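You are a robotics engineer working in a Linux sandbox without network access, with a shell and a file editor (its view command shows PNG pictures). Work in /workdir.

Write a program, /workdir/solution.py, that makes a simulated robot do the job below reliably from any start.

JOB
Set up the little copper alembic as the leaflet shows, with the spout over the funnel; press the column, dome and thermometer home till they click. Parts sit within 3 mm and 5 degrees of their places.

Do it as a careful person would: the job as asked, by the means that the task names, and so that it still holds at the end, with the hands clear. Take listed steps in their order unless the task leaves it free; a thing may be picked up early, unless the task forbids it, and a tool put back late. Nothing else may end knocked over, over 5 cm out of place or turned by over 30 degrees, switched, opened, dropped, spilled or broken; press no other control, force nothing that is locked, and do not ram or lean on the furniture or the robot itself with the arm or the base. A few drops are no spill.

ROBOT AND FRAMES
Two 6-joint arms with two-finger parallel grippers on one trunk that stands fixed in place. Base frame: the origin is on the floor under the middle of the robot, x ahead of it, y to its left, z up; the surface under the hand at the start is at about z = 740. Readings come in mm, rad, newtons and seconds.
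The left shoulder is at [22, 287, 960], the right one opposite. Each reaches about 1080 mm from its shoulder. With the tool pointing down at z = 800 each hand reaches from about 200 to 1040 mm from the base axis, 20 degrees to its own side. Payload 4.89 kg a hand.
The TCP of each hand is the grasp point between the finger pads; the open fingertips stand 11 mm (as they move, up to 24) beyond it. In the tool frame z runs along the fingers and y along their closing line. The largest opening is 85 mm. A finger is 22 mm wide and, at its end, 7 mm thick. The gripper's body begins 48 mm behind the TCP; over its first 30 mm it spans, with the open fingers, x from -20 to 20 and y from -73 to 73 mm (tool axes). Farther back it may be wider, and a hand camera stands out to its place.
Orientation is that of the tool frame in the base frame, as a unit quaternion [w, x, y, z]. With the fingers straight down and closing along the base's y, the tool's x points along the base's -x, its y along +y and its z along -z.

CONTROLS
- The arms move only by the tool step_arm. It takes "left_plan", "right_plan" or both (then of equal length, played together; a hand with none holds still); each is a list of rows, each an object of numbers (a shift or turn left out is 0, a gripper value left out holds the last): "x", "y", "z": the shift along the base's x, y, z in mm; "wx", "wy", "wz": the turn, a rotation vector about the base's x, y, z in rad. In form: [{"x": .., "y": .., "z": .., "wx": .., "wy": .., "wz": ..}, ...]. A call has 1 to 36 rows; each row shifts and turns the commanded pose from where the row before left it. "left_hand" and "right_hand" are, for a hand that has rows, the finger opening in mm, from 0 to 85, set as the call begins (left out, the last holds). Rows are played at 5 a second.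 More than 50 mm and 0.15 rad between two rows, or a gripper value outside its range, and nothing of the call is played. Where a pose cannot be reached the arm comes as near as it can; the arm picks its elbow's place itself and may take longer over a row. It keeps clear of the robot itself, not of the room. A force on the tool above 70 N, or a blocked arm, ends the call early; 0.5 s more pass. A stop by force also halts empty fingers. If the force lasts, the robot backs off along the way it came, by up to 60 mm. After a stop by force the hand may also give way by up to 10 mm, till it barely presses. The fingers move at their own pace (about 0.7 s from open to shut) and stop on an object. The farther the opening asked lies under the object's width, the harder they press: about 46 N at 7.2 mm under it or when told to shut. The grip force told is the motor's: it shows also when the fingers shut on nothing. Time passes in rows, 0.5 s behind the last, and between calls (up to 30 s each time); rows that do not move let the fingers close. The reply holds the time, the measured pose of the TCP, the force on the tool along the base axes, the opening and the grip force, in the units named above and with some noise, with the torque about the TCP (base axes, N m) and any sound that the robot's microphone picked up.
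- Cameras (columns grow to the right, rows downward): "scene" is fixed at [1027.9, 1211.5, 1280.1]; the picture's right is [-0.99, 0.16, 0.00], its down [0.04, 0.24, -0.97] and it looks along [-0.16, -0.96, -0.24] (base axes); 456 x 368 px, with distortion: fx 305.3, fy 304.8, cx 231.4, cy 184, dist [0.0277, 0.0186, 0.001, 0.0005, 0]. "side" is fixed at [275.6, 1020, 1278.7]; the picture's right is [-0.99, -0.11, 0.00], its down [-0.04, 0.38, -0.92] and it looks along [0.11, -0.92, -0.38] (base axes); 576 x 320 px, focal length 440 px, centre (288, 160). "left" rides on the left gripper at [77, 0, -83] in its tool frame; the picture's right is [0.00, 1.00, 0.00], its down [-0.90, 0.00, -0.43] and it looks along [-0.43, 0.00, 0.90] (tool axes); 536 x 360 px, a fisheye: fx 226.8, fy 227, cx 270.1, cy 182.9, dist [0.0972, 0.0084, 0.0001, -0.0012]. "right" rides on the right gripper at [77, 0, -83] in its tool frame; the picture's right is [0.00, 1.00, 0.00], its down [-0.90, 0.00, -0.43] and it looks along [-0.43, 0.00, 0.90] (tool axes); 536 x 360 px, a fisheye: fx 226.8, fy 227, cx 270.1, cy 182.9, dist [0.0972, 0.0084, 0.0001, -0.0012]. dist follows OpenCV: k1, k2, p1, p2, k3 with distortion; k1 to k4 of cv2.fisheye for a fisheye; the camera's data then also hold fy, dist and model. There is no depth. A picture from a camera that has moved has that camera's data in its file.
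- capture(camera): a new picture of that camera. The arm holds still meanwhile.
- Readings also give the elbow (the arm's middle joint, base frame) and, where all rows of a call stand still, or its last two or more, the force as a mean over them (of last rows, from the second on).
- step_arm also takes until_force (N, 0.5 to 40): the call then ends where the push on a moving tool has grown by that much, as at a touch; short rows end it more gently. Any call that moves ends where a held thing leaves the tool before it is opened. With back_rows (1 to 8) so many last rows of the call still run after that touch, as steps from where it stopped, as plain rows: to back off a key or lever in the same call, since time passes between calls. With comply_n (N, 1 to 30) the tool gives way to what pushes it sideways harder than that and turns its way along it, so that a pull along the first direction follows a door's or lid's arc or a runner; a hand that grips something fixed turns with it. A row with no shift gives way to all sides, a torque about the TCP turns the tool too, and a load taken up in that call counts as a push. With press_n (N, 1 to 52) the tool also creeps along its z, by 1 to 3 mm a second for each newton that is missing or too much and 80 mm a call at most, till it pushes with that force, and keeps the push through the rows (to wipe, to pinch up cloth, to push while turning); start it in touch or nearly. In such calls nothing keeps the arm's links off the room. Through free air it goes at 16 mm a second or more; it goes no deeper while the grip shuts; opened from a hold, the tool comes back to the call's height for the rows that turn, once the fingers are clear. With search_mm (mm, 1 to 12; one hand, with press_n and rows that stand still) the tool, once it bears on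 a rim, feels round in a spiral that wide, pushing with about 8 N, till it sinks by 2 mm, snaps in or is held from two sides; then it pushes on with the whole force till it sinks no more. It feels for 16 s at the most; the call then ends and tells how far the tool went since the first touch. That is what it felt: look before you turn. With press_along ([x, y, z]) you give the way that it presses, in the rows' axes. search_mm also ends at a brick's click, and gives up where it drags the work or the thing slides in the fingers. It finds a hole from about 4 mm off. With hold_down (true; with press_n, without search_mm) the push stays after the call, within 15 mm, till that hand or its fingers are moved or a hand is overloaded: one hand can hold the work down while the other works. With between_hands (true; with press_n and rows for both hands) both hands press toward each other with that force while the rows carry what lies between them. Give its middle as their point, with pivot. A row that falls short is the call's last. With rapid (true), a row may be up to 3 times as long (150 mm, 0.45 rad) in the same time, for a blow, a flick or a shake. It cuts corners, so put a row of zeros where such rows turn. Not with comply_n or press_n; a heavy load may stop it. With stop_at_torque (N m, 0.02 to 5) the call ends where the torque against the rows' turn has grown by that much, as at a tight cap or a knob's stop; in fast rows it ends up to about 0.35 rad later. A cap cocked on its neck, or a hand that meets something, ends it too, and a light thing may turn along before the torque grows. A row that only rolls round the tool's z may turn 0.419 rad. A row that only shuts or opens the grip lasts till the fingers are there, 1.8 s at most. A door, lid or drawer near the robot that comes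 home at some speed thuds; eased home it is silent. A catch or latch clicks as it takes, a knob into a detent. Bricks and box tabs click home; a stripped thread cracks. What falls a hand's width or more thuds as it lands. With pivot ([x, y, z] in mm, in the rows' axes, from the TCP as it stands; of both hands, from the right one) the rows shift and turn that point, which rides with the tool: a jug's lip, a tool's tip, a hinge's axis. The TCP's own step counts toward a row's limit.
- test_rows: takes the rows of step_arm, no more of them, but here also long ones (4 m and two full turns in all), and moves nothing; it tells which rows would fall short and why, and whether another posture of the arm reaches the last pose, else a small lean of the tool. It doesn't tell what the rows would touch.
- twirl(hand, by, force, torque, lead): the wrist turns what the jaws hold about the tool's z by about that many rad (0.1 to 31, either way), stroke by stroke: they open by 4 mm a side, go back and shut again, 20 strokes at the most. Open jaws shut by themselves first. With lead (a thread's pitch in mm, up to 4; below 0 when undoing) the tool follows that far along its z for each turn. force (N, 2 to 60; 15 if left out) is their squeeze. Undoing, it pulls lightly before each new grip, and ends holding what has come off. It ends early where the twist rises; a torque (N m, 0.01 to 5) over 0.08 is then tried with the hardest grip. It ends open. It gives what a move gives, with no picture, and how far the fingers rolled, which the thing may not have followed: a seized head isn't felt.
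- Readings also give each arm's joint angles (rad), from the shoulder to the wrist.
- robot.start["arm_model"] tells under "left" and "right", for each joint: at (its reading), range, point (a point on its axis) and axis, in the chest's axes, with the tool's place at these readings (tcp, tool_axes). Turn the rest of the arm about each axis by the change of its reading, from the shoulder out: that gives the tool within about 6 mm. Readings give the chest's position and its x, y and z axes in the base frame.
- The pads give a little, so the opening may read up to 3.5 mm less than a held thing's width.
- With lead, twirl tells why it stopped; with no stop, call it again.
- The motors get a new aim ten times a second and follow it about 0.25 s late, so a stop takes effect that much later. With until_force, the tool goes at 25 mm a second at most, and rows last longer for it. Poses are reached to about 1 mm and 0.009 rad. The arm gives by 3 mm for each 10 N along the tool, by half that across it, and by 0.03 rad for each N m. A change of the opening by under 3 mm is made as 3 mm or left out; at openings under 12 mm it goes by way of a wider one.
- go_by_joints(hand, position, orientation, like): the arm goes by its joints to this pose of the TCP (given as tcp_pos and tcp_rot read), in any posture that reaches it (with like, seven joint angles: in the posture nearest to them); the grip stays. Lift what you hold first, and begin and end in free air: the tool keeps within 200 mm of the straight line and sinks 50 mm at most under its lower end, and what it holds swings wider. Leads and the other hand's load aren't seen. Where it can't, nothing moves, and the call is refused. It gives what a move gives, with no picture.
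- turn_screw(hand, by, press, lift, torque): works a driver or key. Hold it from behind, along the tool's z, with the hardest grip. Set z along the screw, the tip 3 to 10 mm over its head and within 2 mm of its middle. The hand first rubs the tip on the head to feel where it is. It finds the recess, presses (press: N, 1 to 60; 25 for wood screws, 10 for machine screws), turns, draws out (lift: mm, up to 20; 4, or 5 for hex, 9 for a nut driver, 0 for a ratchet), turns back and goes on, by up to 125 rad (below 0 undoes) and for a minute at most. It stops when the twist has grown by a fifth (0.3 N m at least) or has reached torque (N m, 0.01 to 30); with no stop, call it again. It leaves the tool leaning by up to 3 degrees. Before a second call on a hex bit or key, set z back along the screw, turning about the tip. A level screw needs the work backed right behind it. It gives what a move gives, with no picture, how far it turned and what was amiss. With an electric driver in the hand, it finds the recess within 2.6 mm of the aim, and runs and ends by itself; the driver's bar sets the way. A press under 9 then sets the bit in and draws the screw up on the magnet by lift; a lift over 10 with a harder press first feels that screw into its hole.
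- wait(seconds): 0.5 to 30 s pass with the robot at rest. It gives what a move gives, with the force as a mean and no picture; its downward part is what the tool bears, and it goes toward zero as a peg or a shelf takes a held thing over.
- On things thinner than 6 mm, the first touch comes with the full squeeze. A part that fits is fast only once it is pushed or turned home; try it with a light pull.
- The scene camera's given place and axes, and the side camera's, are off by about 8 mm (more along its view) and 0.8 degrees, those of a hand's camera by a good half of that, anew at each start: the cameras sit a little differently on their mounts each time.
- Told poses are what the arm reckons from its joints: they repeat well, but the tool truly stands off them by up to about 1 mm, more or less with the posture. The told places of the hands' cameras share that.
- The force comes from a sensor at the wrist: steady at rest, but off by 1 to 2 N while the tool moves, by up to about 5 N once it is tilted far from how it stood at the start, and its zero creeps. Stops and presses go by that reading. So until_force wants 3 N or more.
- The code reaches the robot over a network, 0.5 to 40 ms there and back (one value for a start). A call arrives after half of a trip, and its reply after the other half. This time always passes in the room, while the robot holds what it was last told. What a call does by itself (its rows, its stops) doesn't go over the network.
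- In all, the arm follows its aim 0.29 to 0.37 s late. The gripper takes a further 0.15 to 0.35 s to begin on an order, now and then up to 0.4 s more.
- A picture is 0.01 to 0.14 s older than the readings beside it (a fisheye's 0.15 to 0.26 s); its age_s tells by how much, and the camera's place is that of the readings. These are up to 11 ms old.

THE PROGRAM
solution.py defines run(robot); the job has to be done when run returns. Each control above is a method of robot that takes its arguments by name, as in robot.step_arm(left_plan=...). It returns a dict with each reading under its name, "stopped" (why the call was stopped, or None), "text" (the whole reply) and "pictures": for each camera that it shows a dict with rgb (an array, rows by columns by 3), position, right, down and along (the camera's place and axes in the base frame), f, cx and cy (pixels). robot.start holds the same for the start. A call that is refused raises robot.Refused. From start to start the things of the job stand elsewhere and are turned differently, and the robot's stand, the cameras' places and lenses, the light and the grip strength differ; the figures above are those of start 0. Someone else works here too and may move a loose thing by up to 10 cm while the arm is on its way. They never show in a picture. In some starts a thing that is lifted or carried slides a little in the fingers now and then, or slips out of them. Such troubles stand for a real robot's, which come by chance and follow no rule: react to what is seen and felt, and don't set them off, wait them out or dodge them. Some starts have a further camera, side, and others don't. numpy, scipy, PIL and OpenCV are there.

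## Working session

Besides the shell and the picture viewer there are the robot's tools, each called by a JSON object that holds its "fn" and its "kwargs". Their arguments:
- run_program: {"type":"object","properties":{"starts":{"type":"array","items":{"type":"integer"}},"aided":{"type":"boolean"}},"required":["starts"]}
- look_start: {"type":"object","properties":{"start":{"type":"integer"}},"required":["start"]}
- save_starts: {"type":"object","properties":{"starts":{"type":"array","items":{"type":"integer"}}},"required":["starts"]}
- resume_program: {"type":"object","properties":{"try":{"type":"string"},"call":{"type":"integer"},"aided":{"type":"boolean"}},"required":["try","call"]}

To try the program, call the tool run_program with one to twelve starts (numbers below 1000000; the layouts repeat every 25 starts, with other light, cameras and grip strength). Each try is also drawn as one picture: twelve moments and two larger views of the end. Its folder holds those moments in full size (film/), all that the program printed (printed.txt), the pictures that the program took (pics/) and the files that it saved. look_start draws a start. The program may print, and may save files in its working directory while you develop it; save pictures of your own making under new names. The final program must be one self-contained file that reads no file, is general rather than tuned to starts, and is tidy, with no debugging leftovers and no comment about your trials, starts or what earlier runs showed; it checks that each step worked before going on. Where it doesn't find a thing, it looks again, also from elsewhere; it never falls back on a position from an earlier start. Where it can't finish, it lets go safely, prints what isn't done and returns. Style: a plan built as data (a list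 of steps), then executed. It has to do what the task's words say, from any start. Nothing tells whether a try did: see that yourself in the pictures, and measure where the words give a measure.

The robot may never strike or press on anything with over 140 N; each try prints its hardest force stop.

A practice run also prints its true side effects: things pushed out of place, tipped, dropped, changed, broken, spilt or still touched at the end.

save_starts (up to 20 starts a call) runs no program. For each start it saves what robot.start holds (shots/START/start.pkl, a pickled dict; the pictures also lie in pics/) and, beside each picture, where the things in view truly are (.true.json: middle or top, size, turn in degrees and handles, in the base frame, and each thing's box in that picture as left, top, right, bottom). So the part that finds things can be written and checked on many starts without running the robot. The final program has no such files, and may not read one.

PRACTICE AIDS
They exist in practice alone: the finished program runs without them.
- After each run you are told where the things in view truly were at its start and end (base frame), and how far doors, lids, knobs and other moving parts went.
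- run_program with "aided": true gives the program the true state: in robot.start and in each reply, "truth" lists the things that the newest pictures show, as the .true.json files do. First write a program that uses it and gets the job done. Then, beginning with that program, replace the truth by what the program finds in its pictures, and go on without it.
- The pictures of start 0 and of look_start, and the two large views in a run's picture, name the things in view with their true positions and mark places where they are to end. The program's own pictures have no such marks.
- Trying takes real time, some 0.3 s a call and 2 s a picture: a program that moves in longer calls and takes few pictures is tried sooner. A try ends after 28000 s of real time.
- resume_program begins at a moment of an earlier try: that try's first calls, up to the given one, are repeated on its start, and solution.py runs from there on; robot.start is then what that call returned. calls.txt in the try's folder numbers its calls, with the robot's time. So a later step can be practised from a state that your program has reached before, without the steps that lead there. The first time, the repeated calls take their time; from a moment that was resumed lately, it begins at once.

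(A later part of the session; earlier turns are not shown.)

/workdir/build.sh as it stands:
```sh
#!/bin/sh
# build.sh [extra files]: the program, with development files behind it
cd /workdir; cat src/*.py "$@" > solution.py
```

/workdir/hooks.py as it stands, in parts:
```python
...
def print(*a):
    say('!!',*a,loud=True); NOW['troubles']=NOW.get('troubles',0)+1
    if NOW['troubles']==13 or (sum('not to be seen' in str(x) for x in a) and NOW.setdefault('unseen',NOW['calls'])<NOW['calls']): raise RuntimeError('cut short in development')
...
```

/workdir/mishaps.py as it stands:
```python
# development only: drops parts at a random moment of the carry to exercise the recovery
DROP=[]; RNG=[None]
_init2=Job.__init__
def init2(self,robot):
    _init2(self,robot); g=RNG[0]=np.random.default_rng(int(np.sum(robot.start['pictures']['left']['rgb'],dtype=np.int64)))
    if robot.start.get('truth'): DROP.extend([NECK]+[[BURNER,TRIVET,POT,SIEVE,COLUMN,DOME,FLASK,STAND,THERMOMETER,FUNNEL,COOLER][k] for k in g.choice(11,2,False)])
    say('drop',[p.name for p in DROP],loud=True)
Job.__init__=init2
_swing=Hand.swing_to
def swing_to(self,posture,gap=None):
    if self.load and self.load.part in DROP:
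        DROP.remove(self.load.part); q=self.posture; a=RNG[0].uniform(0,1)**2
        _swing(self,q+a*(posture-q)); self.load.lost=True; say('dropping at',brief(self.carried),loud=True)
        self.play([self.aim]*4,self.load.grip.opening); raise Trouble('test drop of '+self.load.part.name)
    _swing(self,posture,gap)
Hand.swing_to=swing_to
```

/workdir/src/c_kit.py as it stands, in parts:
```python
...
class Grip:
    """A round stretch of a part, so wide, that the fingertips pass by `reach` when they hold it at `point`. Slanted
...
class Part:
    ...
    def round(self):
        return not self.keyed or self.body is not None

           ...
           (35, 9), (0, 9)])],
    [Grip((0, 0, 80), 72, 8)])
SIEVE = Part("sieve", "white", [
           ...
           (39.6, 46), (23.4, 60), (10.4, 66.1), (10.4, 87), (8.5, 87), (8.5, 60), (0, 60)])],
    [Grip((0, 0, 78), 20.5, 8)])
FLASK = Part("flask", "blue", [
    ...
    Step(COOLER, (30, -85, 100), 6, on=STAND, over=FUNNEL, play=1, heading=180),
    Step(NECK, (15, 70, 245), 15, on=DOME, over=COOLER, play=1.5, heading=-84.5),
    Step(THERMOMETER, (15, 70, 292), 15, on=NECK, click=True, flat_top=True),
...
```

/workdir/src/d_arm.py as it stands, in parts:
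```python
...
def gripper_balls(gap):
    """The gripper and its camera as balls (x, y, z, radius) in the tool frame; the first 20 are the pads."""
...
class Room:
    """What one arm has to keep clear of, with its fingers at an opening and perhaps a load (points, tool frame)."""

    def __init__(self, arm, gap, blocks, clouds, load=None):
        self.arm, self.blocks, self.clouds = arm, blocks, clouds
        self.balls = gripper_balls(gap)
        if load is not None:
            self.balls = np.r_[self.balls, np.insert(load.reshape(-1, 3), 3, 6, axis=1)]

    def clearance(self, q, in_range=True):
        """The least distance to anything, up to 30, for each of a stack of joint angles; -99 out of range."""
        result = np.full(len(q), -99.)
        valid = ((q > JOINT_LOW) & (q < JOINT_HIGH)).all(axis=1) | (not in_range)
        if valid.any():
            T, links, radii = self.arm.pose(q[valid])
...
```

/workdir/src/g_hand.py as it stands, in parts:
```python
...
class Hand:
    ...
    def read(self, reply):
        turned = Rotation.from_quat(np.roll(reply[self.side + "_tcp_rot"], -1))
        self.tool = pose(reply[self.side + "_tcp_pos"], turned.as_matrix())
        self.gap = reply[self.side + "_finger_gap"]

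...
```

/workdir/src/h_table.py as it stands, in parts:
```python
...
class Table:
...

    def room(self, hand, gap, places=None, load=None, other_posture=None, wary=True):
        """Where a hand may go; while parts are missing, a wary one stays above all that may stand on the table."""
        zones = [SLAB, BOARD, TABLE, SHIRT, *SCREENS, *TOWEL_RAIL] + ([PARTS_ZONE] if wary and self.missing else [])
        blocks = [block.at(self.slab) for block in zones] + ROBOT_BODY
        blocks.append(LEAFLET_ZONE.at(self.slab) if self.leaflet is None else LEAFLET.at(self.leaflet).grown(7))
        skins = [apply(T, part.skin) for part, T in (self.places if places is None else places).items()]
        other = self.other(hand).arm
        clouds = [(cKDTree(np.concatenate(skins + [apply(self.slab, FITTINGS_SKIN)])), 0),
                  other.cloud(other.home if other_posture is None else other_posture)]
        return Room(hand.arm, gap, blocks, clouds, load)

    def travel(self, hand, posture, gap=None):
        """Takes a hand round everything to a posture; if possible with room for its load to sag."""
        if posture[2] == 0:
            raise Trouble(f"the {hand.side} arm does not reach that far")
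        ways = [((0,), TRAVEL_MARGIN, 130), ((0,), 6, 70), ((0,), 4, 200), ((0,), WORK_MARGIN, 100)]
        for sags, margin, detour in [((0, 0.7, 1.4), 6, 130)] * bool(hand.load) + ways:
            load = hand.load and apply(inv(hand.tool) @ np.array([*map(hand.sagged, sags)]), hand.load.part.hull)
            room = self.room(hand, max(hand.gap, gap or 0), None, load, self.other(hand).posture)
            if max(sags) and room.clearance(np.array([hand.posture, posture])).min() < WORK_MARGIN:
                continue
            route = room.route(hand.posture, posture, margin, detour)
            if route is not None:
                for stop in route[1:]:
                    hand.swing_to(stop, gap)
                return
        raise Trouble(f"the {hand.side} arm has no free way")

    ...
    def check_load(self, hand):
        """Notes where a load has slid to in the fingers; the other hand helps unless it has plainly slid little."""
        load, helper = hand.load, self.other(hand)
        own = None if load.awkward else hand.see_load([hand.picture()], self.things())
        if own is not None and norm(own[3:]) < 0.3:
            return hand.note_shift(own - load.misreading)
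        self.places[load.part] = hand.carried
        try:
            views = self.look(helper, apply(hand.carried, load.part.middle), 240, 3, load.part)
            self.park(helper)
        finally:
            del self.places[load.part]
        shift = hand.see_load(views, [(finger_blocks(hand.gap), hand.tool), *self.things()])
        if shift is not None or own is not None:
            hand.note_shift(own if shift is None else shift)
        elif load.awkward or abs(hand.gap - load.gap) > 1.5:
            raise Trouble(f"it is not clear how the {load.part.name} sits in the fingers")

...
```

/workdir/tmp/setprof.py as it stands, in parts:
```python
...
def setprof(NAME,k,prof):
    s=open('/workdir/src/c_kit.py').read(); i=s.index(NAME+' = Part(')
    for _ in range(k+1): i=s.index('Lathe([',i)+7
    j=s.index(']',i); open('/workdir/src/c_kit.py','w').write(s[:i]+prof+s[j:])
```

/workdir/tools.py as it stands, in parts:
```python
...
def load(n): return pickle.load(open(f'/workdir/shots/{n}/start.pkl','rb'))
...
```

```bash
cd /workdir; python - <<'E'
import re
def sub(f,a,b):
    s=open(f).read(); assert s.count(a)==1,(f,a,s.count(a)); open(f,'w').write(s.replace(a,b))
sub('src/d_arm.py','''    """What one arm has to keep clear of, with its fingers at an opening and perhaps a load (points, tool frame)."""

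    def __init__(self, arm, gap, blocks, clouds, load=None):
        self.arm, self.blocks, self.clouds = arm, blocks, clouds
        self.balls = gripper_balls(gap)
''','''    """What one arm has to keep clear of, at one opening or several and perhaps with a load (points, tool frame)."""

    def __init__(self, arm, gaps, blocks, clouds, load=None):
        self.arm, self.blocks, self.clouds = arm, blocks, clouds
        self.balls = np.concatenate([gripper_balls(gap) for gap in np.unique(np.round(gaps))[::-1]])
''')
sub('src/h_table.py','''    def room(self, hand, gap, places=None''','''    def room(self, hand, gaps, places=None''')
sub('src/h_table.py','return Room(hand.arm, gap, blocks','return Room(hand.arm, gaps, blocks')
sub('src/h_table.py','self.room(hand, max(hand.gap, gap or 0), None,','self.room(hand, (hand.gap, gap or hand.gap), None,')
sub('src/h_table.py','elif load.awkward or abs(hand.gap - load.gap) > 1.5:','elif (load.awkward and views) or abs(hand.gap - load.gap) > 1.5:')
sub('src/c_kit.py','''    [Grip((0, 0, 78), 20.5, 8)])''','''    [Grip((0, 0, 78), 20.5, 8), Grip((0, 0, 3), 59.6, 7, dislike=30)])''')
sub('src/c_kit.py','''    [Grip((0, 0, 80), 72, 8)])''','''    [Grip((0, 0, 80), 72, 8), Grip((0, 0, 1), 73, 5, dislike=30)])''')
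sub('src/c_kit.py','play=1.5, heading=-84.5)','play=1.5, tolerance=1.8, heading=-84.5)')
E
cat tmp/c.py; cat tmp/feas.py
```

```text
import sys; sys.path.insert(0,'/workdir')
from dev import *
def job_at(run,call):
    V,L=runlog(run); st=load(0); st=dict(st)
    class R: start=st
    J=Job.__new__(Job); t=J.table=Table.__new__(Table); t.hands=[Hand(R,'left'),Hand(R,'right')]; t.slab,t.leaflet=L['slab'],L['leaflet']
    v=[v for v in V if v.e['call']<=call][-1]; t.places={PARTS[k]:T for k,T in (v.e['places'] if call<9999 else L['places']).items()}; t.seated=set(); t.last_seen={}
    return J
if __name__=='__main__':
    J=job_at('012_start80',9999); t=J.table; T=t.places[FUNNEL]; print(inv(t.slab)@T); g=FUNNEL.grips[0]; h=t.hands[1]
    tools=(T@g.grasps).reshape(-1,4,4); lean=angle(tools[:,:3,2],-UP); rest={o:p for o,p in t.places.items() if o is not FUNNEL}
    wide=t.room(h,g.opening,{**rest,FUNNEL:T}); w2=t.room(h,g.opening,rest); shut=t.room(h,g.width,rest); ok=np.flatnonzero(lean<65)
    C=np.c_[[np.array(g.slants)[ok//24],ok%24*15,lean[ok],wide.clearance_at(tools[ok]),w2.clearance_at(tools[ok]),shut.clearance_at(tools[ok]),wide.clearance_at(backed(tools[ok],70)),shut.clearance_at(raised(tools[ok],55))]].T
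    print(C[np.argsort(-C[:,3:].min(1))[:12]].round(1))
import sys; sys.path.insert(0,'/workdir'); sys.path.insert(0,'/workdir/tmp')
from c import *
def rests(part):
    com=part.skin.mean(0)
    if not part.round: return [turn(EX,90),turn(EX,-90)]
    H=np.array([(lambda T:apply(T,com)[2]-apply(T,part.core)[:,2].min())(turn(EY,-t)) for t in range(181)]); P=np.r_[H[3:0:-1],H,H[-2:-5:-1]]
    return [turn(EY,-t) for t in range(1,181) if H[t]<=P[t:t+7].min() and t>20]
class Stop(Exception): pass
run=sys.argv[1]; V,L=runlog(run); rng=np.random.default_rng(0)
for step in PLAN:
    part=step.part
    if len(sys.argv)>2 and part.name[:4] not in sys.argv[2]: continue
    call=[v.e['call'] for v in V if v.tag.startswith('/do:'+part.name)][0]; J=job_at(run,call); t=J.table; T0=t.places[part]; goal=step.pose(t.slab)
    def fetch(hand,part,T): raise Stop(T)
    J.fetch=fetch
    for A in rests(part):
        out=''; t0=time.time()
        for k in range(4):
            spots=t.free_spots(part)+[pose(T0[:3,3]*[1,1,0]+[0,0,t.slab[2,3]-22])]; spot=spots[k%len(spots)]
            T=turn(UP,rng.uniform(0,360))@A@pose(-part.middle); t.places[part]=spot@raised(T,-apply(T,part.skin)[:,2].min())
            c=J.best_carry(part,t.places[part],goal,t.hands)
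            if c: out+=f' D{part.grips.index(c.grip)}:{angle(c.pick[:3,2],-UP):.0f}/{angle(c.place[:3,2],-UP):.0f}'; continue
            try: J.set_aside(part,goal)
            except Stop as e: U=e.args[0]; out+=f" A{angle(U[:3,2],UP):.0f}"; U=[r for a,r in t.resting_places(part) if np.allclose(a,U)][0]; out+=f">{angle(U[:3,2],UP):.0f}"+('+' if J.best_carry(part,U,goal,t.hands) else '?')
            except Trouble: out+=' NONE'
        print(part.name,int(angle(A[:3,2],UP)),out,f'{time.time()-t0:.0f}s',flush=True)
```

```bash
cd /workdir; export OMP_NUM_THREADS=1 OPENBLAS_NUM_THREADS=1; (timeout 560 python tmp/feas.py 019_start307 dome & timeout 560 python tmp/feas.py 019_start307 pot; wait)
```

```text
dome 58  D0:52/15 D0:55/15 D0:55/15 D0:37/45 4s
pot 59  D0:29/30 D0:35/30 D0:31/30 D0:35/30 7s
pot 111  D0:52/60 D0:37/90 D0:37/75 D0:52/60 3s
dome 124  D2:38/90 A45>57+ A45>57+ D2:65/60 11s
dome 179  A90>126+ A90>126+ A90>126+ A90>126+ 163s
pot 179  A90>111+ A90>111+ A90>111+ A90>111+ 205s
```

```bash
cd /workdir; cat > tmp/slips.py <<'E'
import pickle,glob,numpy as np
for f in sorted(glob.glob('/workdir/runs/01[1-9]*/log.pkl')+glob.glob('/workdir/runs/02*/log.pkl')):
    L=pickle.load(open(f,'rb')); C=L['calls']
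    for i,c in enumerate(C):
        if c['stopped'] and 'left the tool' in c['stopped']:
            j=max(k for k in range(i) if any(a.endswith('_hand') and v<80 for a,v in C[k]['ask'].items()) and C[k]['rows']==6)
            print(f.split('/')[-2],c['tag'].split('/')[-1],'calls after grip',i-j,c['stopped'][11:17],'of',c['rows'],'moved',(np.array(c['tcp_pos'])-C[j]['tcp_pos']).round(),'t',round(c['clock']-C[j]['clock'],1),'gap',C[j]['finger_gap'])
E
python tmp/slips.py
```

```text
011_start50 fetch:burner calls after grip 1 row 9  of 12 moved [-1. -0. 48.] t 2.2 gap 43.6
011_start57 press_home:column calls after grip 6 row 6  of 10 moved [  1.  -2. -17.] t 12.8 gap 60.0
011_start57 press calls after grip 6 row 7  of 8 moved [  3.  -1. -30.] t 13.1 gap 60.0
011_start57 press calls after grip 6 row 7  of 8 moved [  2.  -1. -29.] t 13.0 gap 60.0
011_start57 press_home:column calls after grip 12 row 7  of 10 moved [  3.  -2. -31.] t 26.0 gap 60.0
011_start57 press calls after grip 7 row 8  of 8 moved [  3.   3. -36.] t 15.8 gap 60.4
011_start57 press_home:column calls after grip 12 row 9  of 10 moved [  4.   2. -22.] t 26.9 gap 60.4
011_start57 press_home:column calls after grip 12 row 6  of 10 moved [  4.  -0. -59.] t 27.8 gap 60.0
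012_start62 fetch:dome calls after grip 2 row 6  of 14 moved [ 54.  -5. 107.] t 7.1 gap 20.8
013_start113 fetch:burner calls after grip 1 row 12 of 12 moved [-0. -0. 55.] t 2.6 gap 43.5
014_start126 set_down calls after grip 4 row 6  of 6 moved [ 10. 115.  44.] t 15.3 gap 69.5
014_start126 fetch:cooler calls after grip 1 row 8  of 12 moved [ 0.  1. 44.] t 2.2 gap 65.9
015_start128 fetch:cooler calls after grip 1 row 9  of 12 moved [-0. -0. 46.] t 2.3 gap 65.9
015_start132 press calls after grip 17 row 8  of 8 moved [105. 142. 283.] t 85.8 gap 13.7
017_start235 fetch:funnel calls after grip 1 row 8  of 12 moved [-1.  1. 43.] t 2.6 gap 40.8
017_start240 fetch:column calls after grip 2 row 9  of 11 moved [ 42. -63. 174.] t 7.2 gap 70.1
017_start243 fetch:dome calls after grip 1 row 10 of 12 moved [-0.  0. 52.] t 2.8 gap 20.6
017_start246 fetch:column calls after grip 2 row 4  of 11 moved [ 19. -20.  93.] t 6.1 gap 70.0
018_start256 fetch:flask calls after grip 1 row 10 of 12 moved [ 0.  0. 51.] t 2.4 gap 43.7
018_start267 fetch:stand calls after grip 2 row 5  of 11 moved [-4. 69. 65.] t 5.2 gap 73.6
019_start303 fetch:swan neck calls after grip 1 row 8  of 12 moved [-0.  0. 40.] t 1.9 gap 12.0
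019_start311 fetch:column calls after grip 1 row 10 of 12 moved [-0.  0. 51.] t 2.5 gap 70.0
019_start311 get_clear calls after grip 42 row 4  of 13 moved [-114.  145. -203.] t 211.4 gap 44.8
019_start313 fetch:swan neck calls after grip 1 row 10 of 12 moved [-0.  0. 52.] t 2.6 gap 11.5
019_start313 fetch:swan neck calls after grip 2 row 6  of 10 moved [-76.  29.  83.] t 5.3 gap 17.6
```

```bash
cd /workdir; sed -i 's/g.choice(11,2,False)/g.choice(11,3,False)/' mishaps.py; ./build.sh hooks.py && timeout 500 python tmp/dry.py 012_start75 2>&1 | tail -5; ./build.sh hooks.py mishaps.py; python -c "import ast;ast.parse(open('/workdir/solution.py').read())"
```

```text
[449 886s cpu58] !! The alembic is set up.
[449 886s cpu58] end
```

{"fn": "run_program", "kwargs": {"starts": [316,317,319,320,322,323], "aided": true}}

```text
start 316: the program ran to its end; ended at 2067 s after 686 calls; force stops 0; side effects: none; picture: runs/020_start316/film.png
truly, at the start (base frame, mm): spirit burner middle [629.0, 78.0, 761.0], turned -109.0 degrees; iron trivet middle [353.0, 410.0, 780.0], turned -141.0 degrees; still pot middle [535.0, 374.0, 795.0], turned -126.0 degrees; herb sieve middle [267.0, 87.0, 769.0], turned -43.0 degrees; cooler stand middle [530.0, -225.0, 803.0], turned -90.0 degrees; coil cooler middle [505.0, -380.0, 792.0], turned -113.0 degrees; little flask middle [451.0, -198.0, 781.0], turned 8.0 degrees; little funnel middle [335.0, -407.0, 758.0], turned -20.0 degrees; swan neck middle [305.0, -78.0, 819.0], turned -90.0 degrees; still column middle [435.0, 215.0, 776.0], turned -90.0 degrees; onion dome middle [280.0, 222.0, 793.0], turned 80.0 degrees; still thermometer middle [252.0, -266.0, 764.0], turned -67.0 degrees; alembic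 leaflet middle [758.0, -213.0, 873.0], turned -76.0 degrees; little blue t-shirt middle [736.0, 383.0, 775.0], its own corners (two of the hem, then the upper outer ends) [[661.0, 384.0, 742.0], [727.0, 390.0, 741.0], [789.0, 291.0, 741.0], [678.0, 465.0, 741.0]], the middle of its top edge [826.0, 360.0, 742.0], 21% lying open; stone slab middle [475.0, 0.0, 764.0], turned -90.0 degrees; alembic work board middle [420.0, 0.0, 790.0], turned -90.0 degrees
truly, at the end (base frame, mm): spirit burner middle [490.0, 71.0, 793.0], turned -96.0 degrees; iron trivet middle [490.0, 70.0, 803.0], turned -6.0 degrees; still pot middle [491.0, 70.0, 872.0], turned -141.0 degrees; herb sieve middle [491.0, 69.0, 914.0], turned -74.0 degrees; cooler stand middle [506.0, -85.0, 825.0], turned -90.0 degrees; coil cooler middle [484.0, -85.0, 914.0], turned -90.0 degrees; little flask middle [435.0, -85.0, 803.0], turned 36.0 degrees; little funnel middle [436.0, -85.0, 838.0], turned 171.0 degrees; swan neck middle [498.0, -7.0, 1010.0], turned -85.0 degrees; still column middle [491.0, 70.0, 931.0], turned -90.0 degrees; onion dome middle [491.0, 70.0, 988.0], turned 67.0 degrees; still thermometer middle [492.0, 71.0, 1078.0], turned 158.0 degrees
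[0 0s cpu2] drop ['swan neck', 'burner', 'funnel', 'flask']
[56 202s cpu70] dropping at [153.   78.5  24.6] tilt 2.1 hd -1.7
[57 204s cpu70] !! While setting the burner: test drop of burner
[283 847s cpu123] !! While setting the flask: the flask has been moved
[313 930s cpu133] dropping at [ -32.5 -198.7   41.4] tilt 0.6 hd 5.2
[314 932s cpu133] !! While setting the flask: test drop of flask
[412 1196s cpu158] dropping at [-139.  -405.9   23. ] tilt 0.7 hd 0.4
[413 1198s cpu158] !! While setting the funnel: test drop of funnel
[528 1530s cpu192] dropping at [-66.6  17.  201.6] tilt 0.3 hd -87.6
[529 1532s cpu192] !! While setting the swan neck: test drop of swan neck
[686 2067s cpu369] !! The alembic is set up.
[686 2067s cpu369] end

start 317: the program ran to its end; ended at 2135 s after 682 calls; force stops 0; side effects: none; picture: runs/020_start317/film.png
truly, at the start (base frame, mm): spirit burner middle [666.0, 139.0, 761.0], turned 163.0 degrees; iron trivet middle [382.0, 473.0, 778.0], turned -12.0 degrees; still pot middle [560.0, 370.0, 795.0], turned -90.0 degrees; herb sieve middle [353.0, 127.0, 769.0], turned -52.0 degrees; cooler stand middle [576.0, -185.0, 803.0], turned -57.0 degrees; coil cooler middle [554.0, -312.0, 792.0], turned 171.0 degrees; little flask middle [372.0, -243.0, 781.0], turned 114.0 degrees; little funnel middle [369.0, -320.0, 768.0], turned 170.0 degrees; swan neck middle [355.0, -28.0, 819.0], turned -90.0 degrees; still column middle [485.0, 265.0, 776.0], turned -90.0 degrees; onion dome middle [328.0, 261.0, 793.0], turned -14.0 degrees; still thermometer middle [290.0, -180.0, 754.0], turned 35.0 degrees; stone slab middle [525.0, 50.0, 764.0], turned -90.0 degrees; alembic leaflet middle [825.0, -190.0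, 873.0], turned -99.0 degrees; alembic work board middle [470.0, 50.0, 790.0], turned -90.0 degrees; little blue t-shirt middle [786.0, 433.0, 775.0], its own corners (two of the hem, then the upper outer ends) [[711.0, 434.0, 742.0], [777.0, 440.0, 741.0], [839.0, 341.0, 741.0], [728.0, 515.0, 741.0]], the middle of its top edge [876.0, 410.0, 742.0], 21% lying open
truly, at the end (base frame, mm): spirit burner middle [540.0, 120.0, 793.0], turned 165.0 degrees; iron trivet middle [541.0, 120.0, 803.0], turned -11.0 degrees; still pot middle [541.0, 120.0, 872.0], turned -90.0 degrees; herb sieve middle [540.0, 120.0, 914.0], turned -112.0 degrees; cooler stand middle [555.0, -35.0, 825.0], turned 67.0 degrees; coil cooler middle [535.0, -35.0, 914.0], turned -90.0 degrees; little flask middle [485.0, -35.0, 803.0], turned 130.0 degrees; little funnel middle [486.0, -34.0, 838.0], turned -153.0 degrees; swan neck middle [548.0, 43.0, 1010.0], turned -84.0 degrees; still column middle [541.0, 120.0, 931.0], turned -150.0 degrees; onion dome middle [541.0, 120.0, 988.0], turned -29.0 degrees; still thermometer middle [541.0, 120.0, 1078.0], turned 35.0 degrees
[0 0s cpu2] drop ['swan neck', 'funnel', 'stand', 'pot']
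[115 362s cpu85] dropping at [ 35.8 317.9  33.9] tilt 0.4 hd 0.6
[116 364s cpu85] !! While setting the pot: test drop of pot
[326 950s cpu141] dropping at [  42.1 -139.1   47.8] tilt 0.2 hd 0.1
[327 952s cpu141] !! While setting the stand: test drop of stand
[406 1188s cpu163] dropping at [ -84.7 -289.4   68.3] tilt 0.5 hd 5.9
[407 1190s cpu163] !! While setting the funnel: test drop of funnel
[534 1597s cpu228] dropping at [-144.4   -0.8  127.2] tilt 1.4 hd -89.5
[535 1599s cpu228] !! While setting the swan neck: test drop of swan neck
[682 2135s cpu429] !! The alembic is set up.
[682 2135s cpu429] end

start 319: the program ran to its end; ended at 1044 s after 273 calls; force stops 0; side effects: none; picture: runs/020_start319/film.png
truly, at the start (base frame, mm): spirit burner middle [629.0, 72.0, 761.0], turned -146.0 degrees; iron trivet middle [346.0, 408.0, 780.0], turned 77.0 degrees; still pot middle [480.0, 394.0, 795.0], turned -11.0 degrees; herb sieve middle [338.0, 69.0, 769.0], turned 162.0 degrees; cooler stand middle [530.0, -225.0, 803.0], turned -90.0 degrees; coil cooler middle [473.0, -421.0, 789.0], turned 128.0 degrees; little flask middle [325.0, -337.0, 781.0], turned -124.0 degrees; little funnel middle [240.0, -219.0, 758.0], turned -12.0 degrees; swan neck middle [305.0, -78.0, 819.0], turned -90.0 degrees; still column middle [435.0, 215.0, 776.0], turned -90.0 degrees; onion dome middle [293.0, 239.0, 793.0], turned -143.0 degrees; still thermometer middle [334.0, -196.0, 764.0], turned 0.0 degrees; alembic leaflet middle [755.0, -235.0, 873.0], turned -84.0 degrees; stone slab middle [475.0, 0.0, 764.0], turned -90.0 degrees; little blue t-shirt middle [736.0, 383.0, 775.0], its own corners (two of the hem, then the upper outer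 ends) [[661.0, 384.0, 742.0], [727.0, 390.0, 741.0], [789.0, 291.0, 741.0], [678.0, 465.0, 741.0]], the middle of its top edge [826.0, 360.0, 742.0], 21% lying open; alembic work board middle [420.0, 0.0, 790.0], turned -90.0 degrees
truly, at the end (base frame, mm): spirit burner middle [968.0, -47.0, 762.0], turned -138.0 degrees; iron trivet middle [346.0, 408.0, 780.0], turned 77.0 degrees; still pot middle [480.0, 394.0, 795.0], turned -11.0 degrees; herb sieve middle [338.0, 69.0, 769.0], turned 162.0 degrees; cooler stand middle [530.0, -225.0, 803.0], turned -90.0 degrees; coil cooler middle [473.0, -421.0, 789.0], turned 128.0 degrees; little flask middle [325.0, -337.0, 781.0], turned -124.0 degrees; little funnel middle [240.0, -219.0, 758.0], turned -12.0 degrees; swan neck middle [305.0, -78.0, 819.0], turned -90.0 degrees; still column middle [435.0, 215.0, 776.0], turned -90.0 degrees; onion dome middle [293.0, 239.0, 793.0], turned -143.0 degrees; still thermometer middle [334.0, -196.0, 764.0], turned 0.0 degrees; stone slab middle [475.0, 0.0, 764.0], turned -90.0 degrees; alembic leaflet middle [755.0, -235.0, 873.0], turned -84.0 degrees; alembic work board middle [420.0, 0.0, 790.0], turned -90.0 degrees
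[0 0s cpu2] drop ['swan neck', 'funnel', 'thermometer', 'burner']
[55 202s cpu74] dropping at [20.2 71.3 53.6] tilt 0.4 hd 0.0
[56 204s cpu74] !! While setting the burner: test drop of burner
[165 611s cpu161] !! While setting the burner: the burner is not to be seen
[273 1044s cpu250] !! While setting the burner: the burner is not to be seen
[273 1044s cpu250] cut short in development
[273 1044s cpu250] end

start 320: the program ran to its end; ended at 2707 s after 817 calls; force stops 0; side effects: none; picture: runs/020_start320/film.png
truly, at the start (base frame, mm): spirit burner middle [731.0, 75.0, 761.0], turned -32.0 degrees; iron trivet middle [404.0, 475.0, 777.0], turned 140.0 degrees; still pot middle [585.0, 416.0, 795.0], turned -1.0 degrees; herb sieve middle [435.0, 124.0, 769.0], turned 2.0 degrees; cooler stand middle [568.0, -161.0, 803.0], turned 66.0 degrees; coil cooler middle [645.0, -287.0, 792.0], turned -70.0 degrees; little flask middle [493.0, -380.0, 771.0], turned 156.0 degrees; little funnel middle [441.0, -301.0, 768.0], turned -13.0 degrees; swan neck middle [405.0, -28.0, 819.0], turned -90.0 degrees; still column middle [449.0, 347.0, 776.0], turned 176.0 degrees; onion dome middle [365.0, 222.0, 793.0], turned -5.0 degrees; still thermometer middle [445.0, -192.0, 764.0], turned -157.0 degrees; stone slab middle [575.0, 50.0, 764.0], turned -90.0 degrees; alembic work board middle [520.0, 50.0, 790.0], turned -90.0 degrees; alembic leaflet middle [854.0, -206.0, 873.0], turned -99.0 degrees; little blue t-shirt middle [836.0, 433.0, 775.0], its own corners (two of the hem, then the upper outer ends) [[761.0, 434.0, 742.0], [827.0, 440.0, 741.0], [889.0, 341.0, 741.0], [778.0, 515.0, 741.0]], the middle of its top edge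 [926.0, 410.0, 742.0], 21% lying open
truly, at the end (base frame, mm): spirit burner middle [590.0, 119.0, 793.0], turned -14.0 degrees; iron trivet middle [589.0, 120.0, 803.0], turned 138.0 degrees; still pot middle [590.0, 120.0, 872.0], turned -5.0 degrees; herb sieve middle [590.0, 121.0, 914.0], turned 47.0 degrees; cooler stand middle [605.0, -35.0, 825.0], turned 66.0 degrees; coil cooler middle [585.0, -38.0, 914.0], turned -84.0 degrees; little flask middle [534.0, -35.0, 803.0], turned -36.0 degrees; little funnel middle [665.0, -252.0, 763.0], turned -129.0 degrees; swan neck middle [558.0, -42.0, 840.0], turned -60.0 degrees; still column middle [590.0, 120.0, 931.0], turned 175.0 degrees; onion dome middle [590.0, 120.0, 988.0], turned -2.0 degrees; still thermometer middle [445.0, -192.0, 764.0], turned -157.0 degrees; alembic work board middle [520.0, 50.0, 790.0], turned -90.0 degrees; stone slab middle [575.0, 50.0, 764.0], turned -90.0 degrees
[0 0s cpu2] drop ['swan neck', 'column', 'pot', 'thermometer']
[113 364s cpu85] dropping at [ 24.2 319.4  45.3] tilt 0.3 hd -2.8
[114 366s cpu85] !! While setting the pot: test drop of pot
[227 696s cpu120] dropping at [-123.6  296.2   35. ] tilt 0.5 hd 0.1
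[228 697s cpu120] !! While setting the column: test drop of column
[334 1008s cpu152] !! While setting the flask: the flask slipped out of the fingers
[411 1259s cpu190] !! While setting the flask: the flask slipped out of the fingers
[582 1772s cpu267] dropping at [-22.   38.3 248.7] tilt 0.4 hd -86.1
[583 1774s cpu267] !! While setting the swan neck: test drop of swan neck
[699 2216s cpu605] !! While setting the swan neck: the swan neck is not to be seen
[817 2707s cpu914] !! While setting the swan neck: the swan neck is not to be seen
[817 2707s cpu914] cut short in development
[817 2707s cpu915] end

start 322: the program ran to its end; ended at 2907 s after 822 calls; force stops 0; side effects: none; picture: runs/020_start322/film.png
truly, at the start (base frame, mm): spirit burner middle [622.0, 261.0, 771.0], turned -116.0 degrees; iron trivet middle [473.0, 443.0, 781.0], turned -19.0 degrees; still pot middle [607.0, 445.0, 795.0], turned 174.0 degrees; herb sieve middle [355.0, 160.0, 769.0], turned -90.0 degrees; cooler stand middle [570.0, -376.0, 798.0], turned -77.0 degrees; coil cooler middle [579.0, -261.0, 792.0], turned -93.0 degrees; little flask middle [311.0, -149.0, 781.0], turned -87.0 degrees; little funnel middle [336.0, -279.0, 768.0], turned 62.0 degrees; swan neck middle [355.0, -28.0, 819.0], turned -90.0 degrees; still column middle [507.0, 323.0, 776.0], turned -110.0 degrees; onion dome middle [365.0, 257.0, 793.0], turned -90.0 degrees; still thermometer middle [429.0, -340.0, 764.0], turned -133.0 degrees; stone slab middle [525.0, 50.0, 764.0], turned -90.0 degrees; alembic work board middle [470.0, 50.0, 790.0], turned -90.0 degrees; alembic leaflet middle [826.0, -217.0, 873.0], turned -79.0 degrees; little blue t-shirt middle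 [786.0, 433.0, 775.0], its own corners (two of the hem, then the upper outer ends) [[711.0, 434.0, 742.0], [777.0, 440.0, 741.0], [839.0, 341.0, 741.0], [728.0, 515.0, 741.0]], the middle of its top edge [876.0, 410.0, 742.0], 21% lying open
truly, at the end (base frame, mm): spirit burner middle [540.0, 120.0, 793.0], turned -117.0 degrees; iron trivet middle [541.0, 120.0, 803.0], turned -34.0 degrees; still pot middle [540.0, 119.0, 872.0], turned 159.0 degrees; herb sieve middle [541.0, 120.0, 914.0], turned -24.0 degrees; cooler stand middle [556.0, -34.0, 825.0], turned 87.0 degrees; coil cooler middle [535.0, -36.0, 914.0], turned -89.0 degrees; little flask middle [486.0, -34.0, 803.0], turned 168.0 degrees; little funnel middle [486.0, -35.0, 838.0], turned 78.0 degrees; swan neck middle [547.0, 42.0, 1010.0], turned -84.0 degrees; still column middle [540.0, 119.0, 931.0], turned -109.0 degrees; onion dome middle [540.0, 119.0, 988.0], turned -105.0 degrees; still thermometer middle [478.0, -249.0, 764.0], turned -119.0 degrees; alembic work board middle [470.0, 50.0, 790.0], turned -90.0 degrees; stone slab middle [526.0, 50.0, 764.0], turned -90.0 degrees; alembic leaflet middle [826.0, -217.0, 873.0], turned -79.0 degrees
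[0 0s cpu2] drop ['swan neck', 'thermometer', 'sieve', 'trivet']
[84 288s cpu78] dropping at [-42.3 379.1  38.5] tilt 0.2 hd -0.9
[85 290s cpu78] !! While setting the trivet: test drop of trivet
[182 573s cpu104] dropping at [-76.1  86.4 150.5] tilt 0.5 hd 27.8
[183 575s cpu104] !! While setting the sieve: test drop of sieve
[468 1395s cpu185] dropping at [-94.4   8.5 173.9] tilt 0.6 hd -88.3
[469 1397s cpu185] !! While setting the swan neck: test drop of swan neck
[532 1628s cpu303] !! While setting the swan neck: the swan neck has slid too far in the fingers
[581 1866s cpu465] !! While setting the swan neck: the swan neck has slid too far in the fingers
[668 2270s cpu703] dropping at [ -19.4 -329.8   54.3] tilt 6.9 hd 0.2
[669 2272s cpu703] !! While setting the thermometer: test drop of thermometer
[707 2417s cpu785] !! While setting the thermometer: the fingers missed the thermometer
[737 2538s cpu848] !! While setting the thermometer: the fingers missed the thermometer
[764 2651s cpu915] !! While setting the thermometer: the left arm was stopped: stopped in row 12 (left hand): the arm was blocked (forearm on something outside); the commanded pose is now the measured one
[776 2715s cpu971] !! While setting the thermometer: the left arm was stopped: stopped in row 11 (left hand): the arm was blocked; the commanded pose is now the measured one
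[791 2787s cpu1029] !! While setting the thermometer: the fingers missed the thermometer
[822 2907s cpu1089] !! While setting the thermometer: the fingers missed the thermometer
[822 2907s cpu1089] !! Giving up: the fingers missed the thermometer
[822 2907s cpu1089] cut short in development
[822 2907s cpu1090] end

start 323: the program ran to its end; ended at 2276 s after 746 calls; force stops 0; side effects: none; picture: runs/020_start323/film.png
truly, at the start (base frame, mm): spirit burner middle [599.0, 263.0, 769.0], turned 108.0 degrees; iron trivet middle [400.0, 419.0, 781.0], turned -112.0 degrees; still pot middle [537.0, 390.0, 795.0], turned -96.0 degrees; herb sieve middle [305.0, 160.0, 769.0], turned -90.0 degrees; cooler stand middle [638.0, 94.0, 793.0], turned 134.0 degrees; coil cooler middle [522.0, -377.0, 787.0], turned -64.0 degrees; little flask middle [382.0, -152.0, 781.0], turned -8.0 degrees; little funnel middle [398.0, -222.0, 768.0], turned 33.0 degrees; swan neck middle [305.0, -28.0, 819.0], turned -90.0 degrees; still column middle [442.0, 271.0, 776.0], turned -81.0 degrees; onion dome middle [315.0, 257.0, 793.0], turned -90.0 degrees; still thermometer middle [317.0, -295.0, 764.0], turned -49.0 degrees; alembic leaflet middle [719.0, -221.0, 873.0], turned -89.0 degrees; stone slab middle [475.0, 50.0, 764.0], turned -90.0 degrees; little blue t-shirt middle [736.0, 433.0, 775.0], its own corners (two of the hem, then the upper outer ends) [[661.0, 434.0, 742.0], [727.0, 440.0, 741.0], [789.0, 341.0, 741.0], [678.0, 515.0, 741.0]], the middle of its top edge [826.0, 410.0, 742.0], 21% lying open; alembic work board middle [420.0, 50.0, 790.0], turned -90.0 degrees
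truly, at the end (base frame, mm): spirit burner middle [490.0, 120.0, 793.0], turned -131.0 degrees; iron trivet middle [491.0, 120.0, 803.0], turned -127.0 degrees; still pot middle [490.0, 120.0, 872.0], turned -105.0 degrees; herb sieve middle [491.0, 121.0, 914.0], turned -167.0 degrees; cooler stand middle [505.0, -34.0, 825.0], turned 160.0 degrees; coil cooler middle [484.0, -35.0, 914.0], turned -90.0 degrees; little flask middle [435.0, -36.0, 803.0], turned 3.0 degrees; little funnel middle [436.0, -36.0, 838.0], turned 34.0 degrees; swan neck middle [497.0, 43.0, 1010.0], turned -85.0 degrees; still column middle [490.0, 120.0, 931.0], turned -142.0 degrees; onion dome middle [490.0, 120.0, 988.0], turned -104.0 degrees; still thermometer middle [490.0, 120.0, 1079.0], turned 112.0 degrees; alembic work board middle [420.0, 50.0, 790.0], turned -90.0 degrees
[0 0s cpu2] drop ['swan neck', 'cooler', 'stand', 'pot']
[62 229s cpu69] !! While setting the burner: the burner has slid too far in the fingers
[146 456s cpu88] dropping at [ 59.9 199.5  71.8] tilt 0.2 hd -7.7
[147 458s cpu88] !! While setting the pot: test drop of pot
[229 686s cpu116] !! While setting the sieve: the sieve sits 2.1 mm and 0 degrees off its place
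[390 1141s cpu155] dropping at [163.5  44.   22.8] tilt 0.7 hd 0.5
[391 1143s cpu155] !! While setting the stand: test drop of stand
[507 1492s cpu191] dropping at [  78.  -180.2  132.4] tilt 7.0 hd -173.2
[508 1494s cpu191] !! While setting the cooler: test drop of cooler
[610 1833s cpu241] dropping at [-164.6   -2.4  111.8] tilt 1.5 hd -90.0
[611 1835s cpu241] !! While setting the swan neck: test drop of swan neck
[746 2276s cpu352] !! The alembic is set up.
[746 2276s cpu352] end
```

```bash
cd /workdir; awk -F'[[ ]' '$2>=655 && $2<=800' runs/020_start322/log.txt | grep -v "measure cooler\|measure dome\|forget\|measure swan" | sed -E 's/ cpu[0-9]+//' | cut -c1-190 | head -60
```

```text
[659 2247s]  measure thermometer [ -97.1 -391.3  -22. ] tilt 1.0 hd 0.2 [63, 50] like 60 ([429.0, -340.0, 764.0], 0)
[659 2247s]  carry thermometer right grip 0 3.8 lean 1.0 0.0
[661 2253s]   gone? thermometer False [ 49.1 150.2]
[661 2253s]  measure thermometer [ -96.4 -390.3  -21.9] tilt 0.7 hd -0.3 [67, 35, 57] like 58 ([429.0, -340.0, 764.0], 0)
[664 2260s]   gone? thermometer False [ 64.7 217. ]
[666 2262s]   load 1 [-0.3  0.  -0.6  0.1 -0.5  0. ] gap 31.6
[668 2270s] dropping at [ -19.4 -329.8   54.3] tilt 6.9 hd 0.2
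[669 2272s] !! While setting the thermometer: test drop of thermometer
[684 2308s]  search thermometer [ -54.8 -291.     7.9] tilt 179.3 hd 180.0 73 [73, 73, 73, 73] ([470.0, -241.0, 764.0], 180)
[699 2394s]  measure thermometer [ -54.8 -290.3    7.1] tilt 179.7 hd 179.8 [72, 67] like 72 ([470.0, -241.0, 764.0], 180)
[699 2394s]  carry thermometer left grip 3 66.5 lean 45.0 45.0
[702 2406s]   gone? thermometer False [ 71.4 216.9]
[702 2406s]  measure thermometer [ -54.7 -290.4    7.1] tilt 179.7 hd 180.0 [71, 68, 71] like 73 ([470.0, -241.0, 764.0], 180)
[705 2412s]   gone? thermometer False [ 61.9 268.4]
[707 2417s] !! While setting the thermometer: the fingers missed the thermometer
[722 2461s]  search thermometer [ -52.4 -292.6    7.6] tilt 179.0 hd -180.0 76 [71, 71, 0, 0] ([473.0, -243.0, 764.0], 180)
[729 2515s]  measure thermometer [ -52.  -292.     7.1] tilt 179.5 hd -179.9 [73, 68] like 72 ([473.0, -243.0, 764.0], 180)
[729 2515s]  carry thermometer left grip 3 66.7 lean 46.0 45.0
[732 2526s]   gone? thermometer False [ 71.  216.9]
[732 2526s]  measure thermometer [ -52.  -292.3    7.1] tilt 179.7 hd -179.9 [71, 68, 72] like 73 ([473.0, -243.0, 764.0], 180)
[735 2533s]   gone? thermometer False [ 64.7 274.4]
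[737 2538s] !! While setting the thermometer: the fingers missed the thermometer
[752 2581s]  search thermometer [ -49.4 -294.6    7.5] tilt 179.6 hd -179.9 74 [69, 69, 0, 0] ([476.0, -244.0, 764.0], 180)
[759 2635s]  measure thermometer [ -49.  -294.     7.1] tilt 179.6 hd -179.8 [67, 70] like 70 ([476.0, -244.0, 764.0], 180)
[759 2635s]  carry thermometer left grip 3 66.4 lean 45.0 45.0
[762 2646s]   gone? thermometer False [ 71.9 217. ]
[762 2646s]  measure thermometer [ -49.  -294.     7.1] tilt 179.7 hd -179.5 [67, 69, 72] like 72 ([476.0, -244.0, 764.0], 180)
[764 2651s]    robot: ['hardest press of base, trunk or arm so far: 47 N', 'stopped in row 12 (left hand): the arm was blocked (forearm on something outside); the commanded pose is now the m
[764 2651s] !! While setting the thermometer: the left arm was stopped: stopped in row 12 (left hand): the arm was blocked (forearm on something outside); the commanded pose is now the measu
[765 2654s]    robot: ['hardest press of base, trunk or arm so far: 47 N'] at [419.4, -188.2, 853.7] gap 28.9 of 13 rows /get_clear
[766 2658s]    robot: ['hardest press of base, trunk or arm so far: 47 N'] at [419.8, -188.2, 934.7] gap 28.9 of 14 rows /get_clear
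[767 2690s]    robot: ['hardest press of base, trunk or arm so far: 47 N'] at [443.3, -215.6, 865.1] gap 85.2 of 7 rows /do:thermometer/set_aside:thermometer/fetch:thermometer/fetch:thermome
[769 2695s]    robot: ['hardest press of base, trunk or arm so far: 47 N'] at [449.9, -211.3, 861.2] gap 85.2 of 20 rows /do:thermometer/set_aside:thermometer/fetch:thermometer/fetch:thermom
[770 2700s]    robot: ['hardest press of base, trunk or arm so far: 47 N'] at [452.1, -203.1, 863.5] gap 85.2 of 20 rows /do:thermometer/set_aside:thermometer/fetch:thermometer/fetch:thermom
[771 2700s]  measure thermometer [ -49.1 -293.8    7.1] tilt 179.7 hd -179.6 [67, 69] like 70 ([476.0, -244.0, 764.0], 180)
[771 2700s]  carry thermometer left grip 3 66.4 lean 45.0 45.0
[772 2706s]    robot: ['hardest press of base, trunk or arm so far: 47 N'] at [447.7, -208.5, 838.8] gap 28.3 of 20 rows /do:thermometer/set_aside:thermometer/fetch:thermometer/fetch:thermom
[773 2710s]    robot: ['hardest press of base, trunk or arm so far: 47 N'] at [425.2, -194.1, 837.3] gap 28.3 of 20 rows /do:thermometer/set_aside:thermometer/fetch:thermometer/fetch:thermom
[774 2710s]   gone? thermometer False [ 73.  216.9]
[774 2710s]  measure thermometer [ -49.1 -293.8    7. ] tilt 179.9 hd -179.6 [66, 70, 73] like 72 ([476.0, -244.0, 764.0], 180)
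[775 2713s]    robot: ['hardest press of base, trunk or arm so far: 47 N'] at [439.2, -207.5, 820.0] gap 28.3 of 6 rows /do:thermometer/set_aside:thermometer/fetch:thermometer/fetch:thermome
[776 2715s]    robot: ['hardest press of base, trunk or arm so far: 47 N', 'stopped in row 11 (left hand): the arm was blocked; the commanded pose is now the measured one'] at [455.8, -223.2
[776 2715s] !! While setting the thermometer: the left arm was stopped: stopped in row 11 (left hand): the arm was blocked; the commanded pose is now the measured one
[777 2719s]    robot: ['hardest press of base, trunk or arm so far: 47 N'] at [419.5, -188.1, 852.4] gap 28.3 of 13 rows /get_clear
[778 2722s]    robot: ['hardest press of base, trunk or arm so far: 47 N'] at [419.5, -188.2, 934.8] gap 28.3 of 15 rows /get_clear
[779 2754s]    robot: ['hardest press of base, trunk or arm so far: 47 N'] at [442.6, -215.5, 865.3] gap 85.2 of 6 rows /do:thermometer/set_aside:thermometer/fetch:thermometer/fetch:thermome
[781 2759s]    robot: ['hardest press of base, trunk or arm so far: 47 N'] at [449.8, -211.4, 861.3] gap 85.2 of 20 rows /do:thermometer/set_aside:thermometer/fetch:thermometer/fetch:thermom
[782 2764s]    robot: ['hardest press of base, trunk or arm so far: 47 N'] at [452.6, -203.3, 863.0] gap 85.2 of 20 rows /do:thermometer/set_aside:thermometer/fetch:thermometer/fetch:thermom
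[783 2764s]  measure thermometer [ -49.  -293.9    7.4] tilt 179.9 hd -179.6 [70, 70] like 72 ([476.0, -244.0, 764.0], 180)
[783 2764s]  carry thermometer left grip 3 66.2 lean 45.0 45.0
[784 2770s]    robot: ['hardest press of base, trunk or arm so far: 47 N'] at [456.2, -201.7, 839.0] gap 28.9 of 22 rows /do:thermometer/set_aside:thermometer/fetch:thermometer/fetch:thermom
[785 2775s]    robot: ['hardest press of base, trunk or arm so far: 47 N'] at [440.8, -183.4, 837.2] gap 28.9 of 22 rows /do:thermometer/set_aside:thermometer/fetch:thermometer/fetch:thermom
[786 2775s]   gone? thermometer False [ 67.8 217. ]
[786 2775s]  measure thermometer [ -48.9 -293.9    7.1] tilt 179.8 hd -179.9 [70, 69, 69] like 72 ([476.0, -244.0, 764.0], 180)
[787 2778s]    robot: ['hardest press of base, trunk or arm so far: 47 N'] at [449.9, -198.7, 820.0] gap 28.9 of 6 rows /do:thermometer/set_aside:thermometer/fetch:thermometer/fetch:thermome
[788 2782s]    robot: ['hardest press of base, trunk or arm so far: 47 N'] at [465.5, -225.8, 788.2] gap 28.9 of 16 rows /do:thermometer/set_aside:thermometer/fetch:thermometer/fetch:thermom
[789 2782s]   gone? thermometer False [ 61.8 269.7]
[790 2784s]    robot: ['hardest press of base, trunk or arm so far: 47 N'] at [465.4, -225.7, 788.4] gap 0.0 of 6 rows /do:thermometer/set_aside:thermometer/fetch:thermometer/fetch:thermomet
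[791 2787s]    robot: ['hardest press of base, trunk or arm so far: 47 N'] at [465.4, -225.7, 788.4] gap 28.9 of 6 rows /do:thermometer/set_aside:thermometer/fetch:thermometer/fetch:thermome
[791 2787s] !! While setting the thermometer: the fingers missed the thermometer
```

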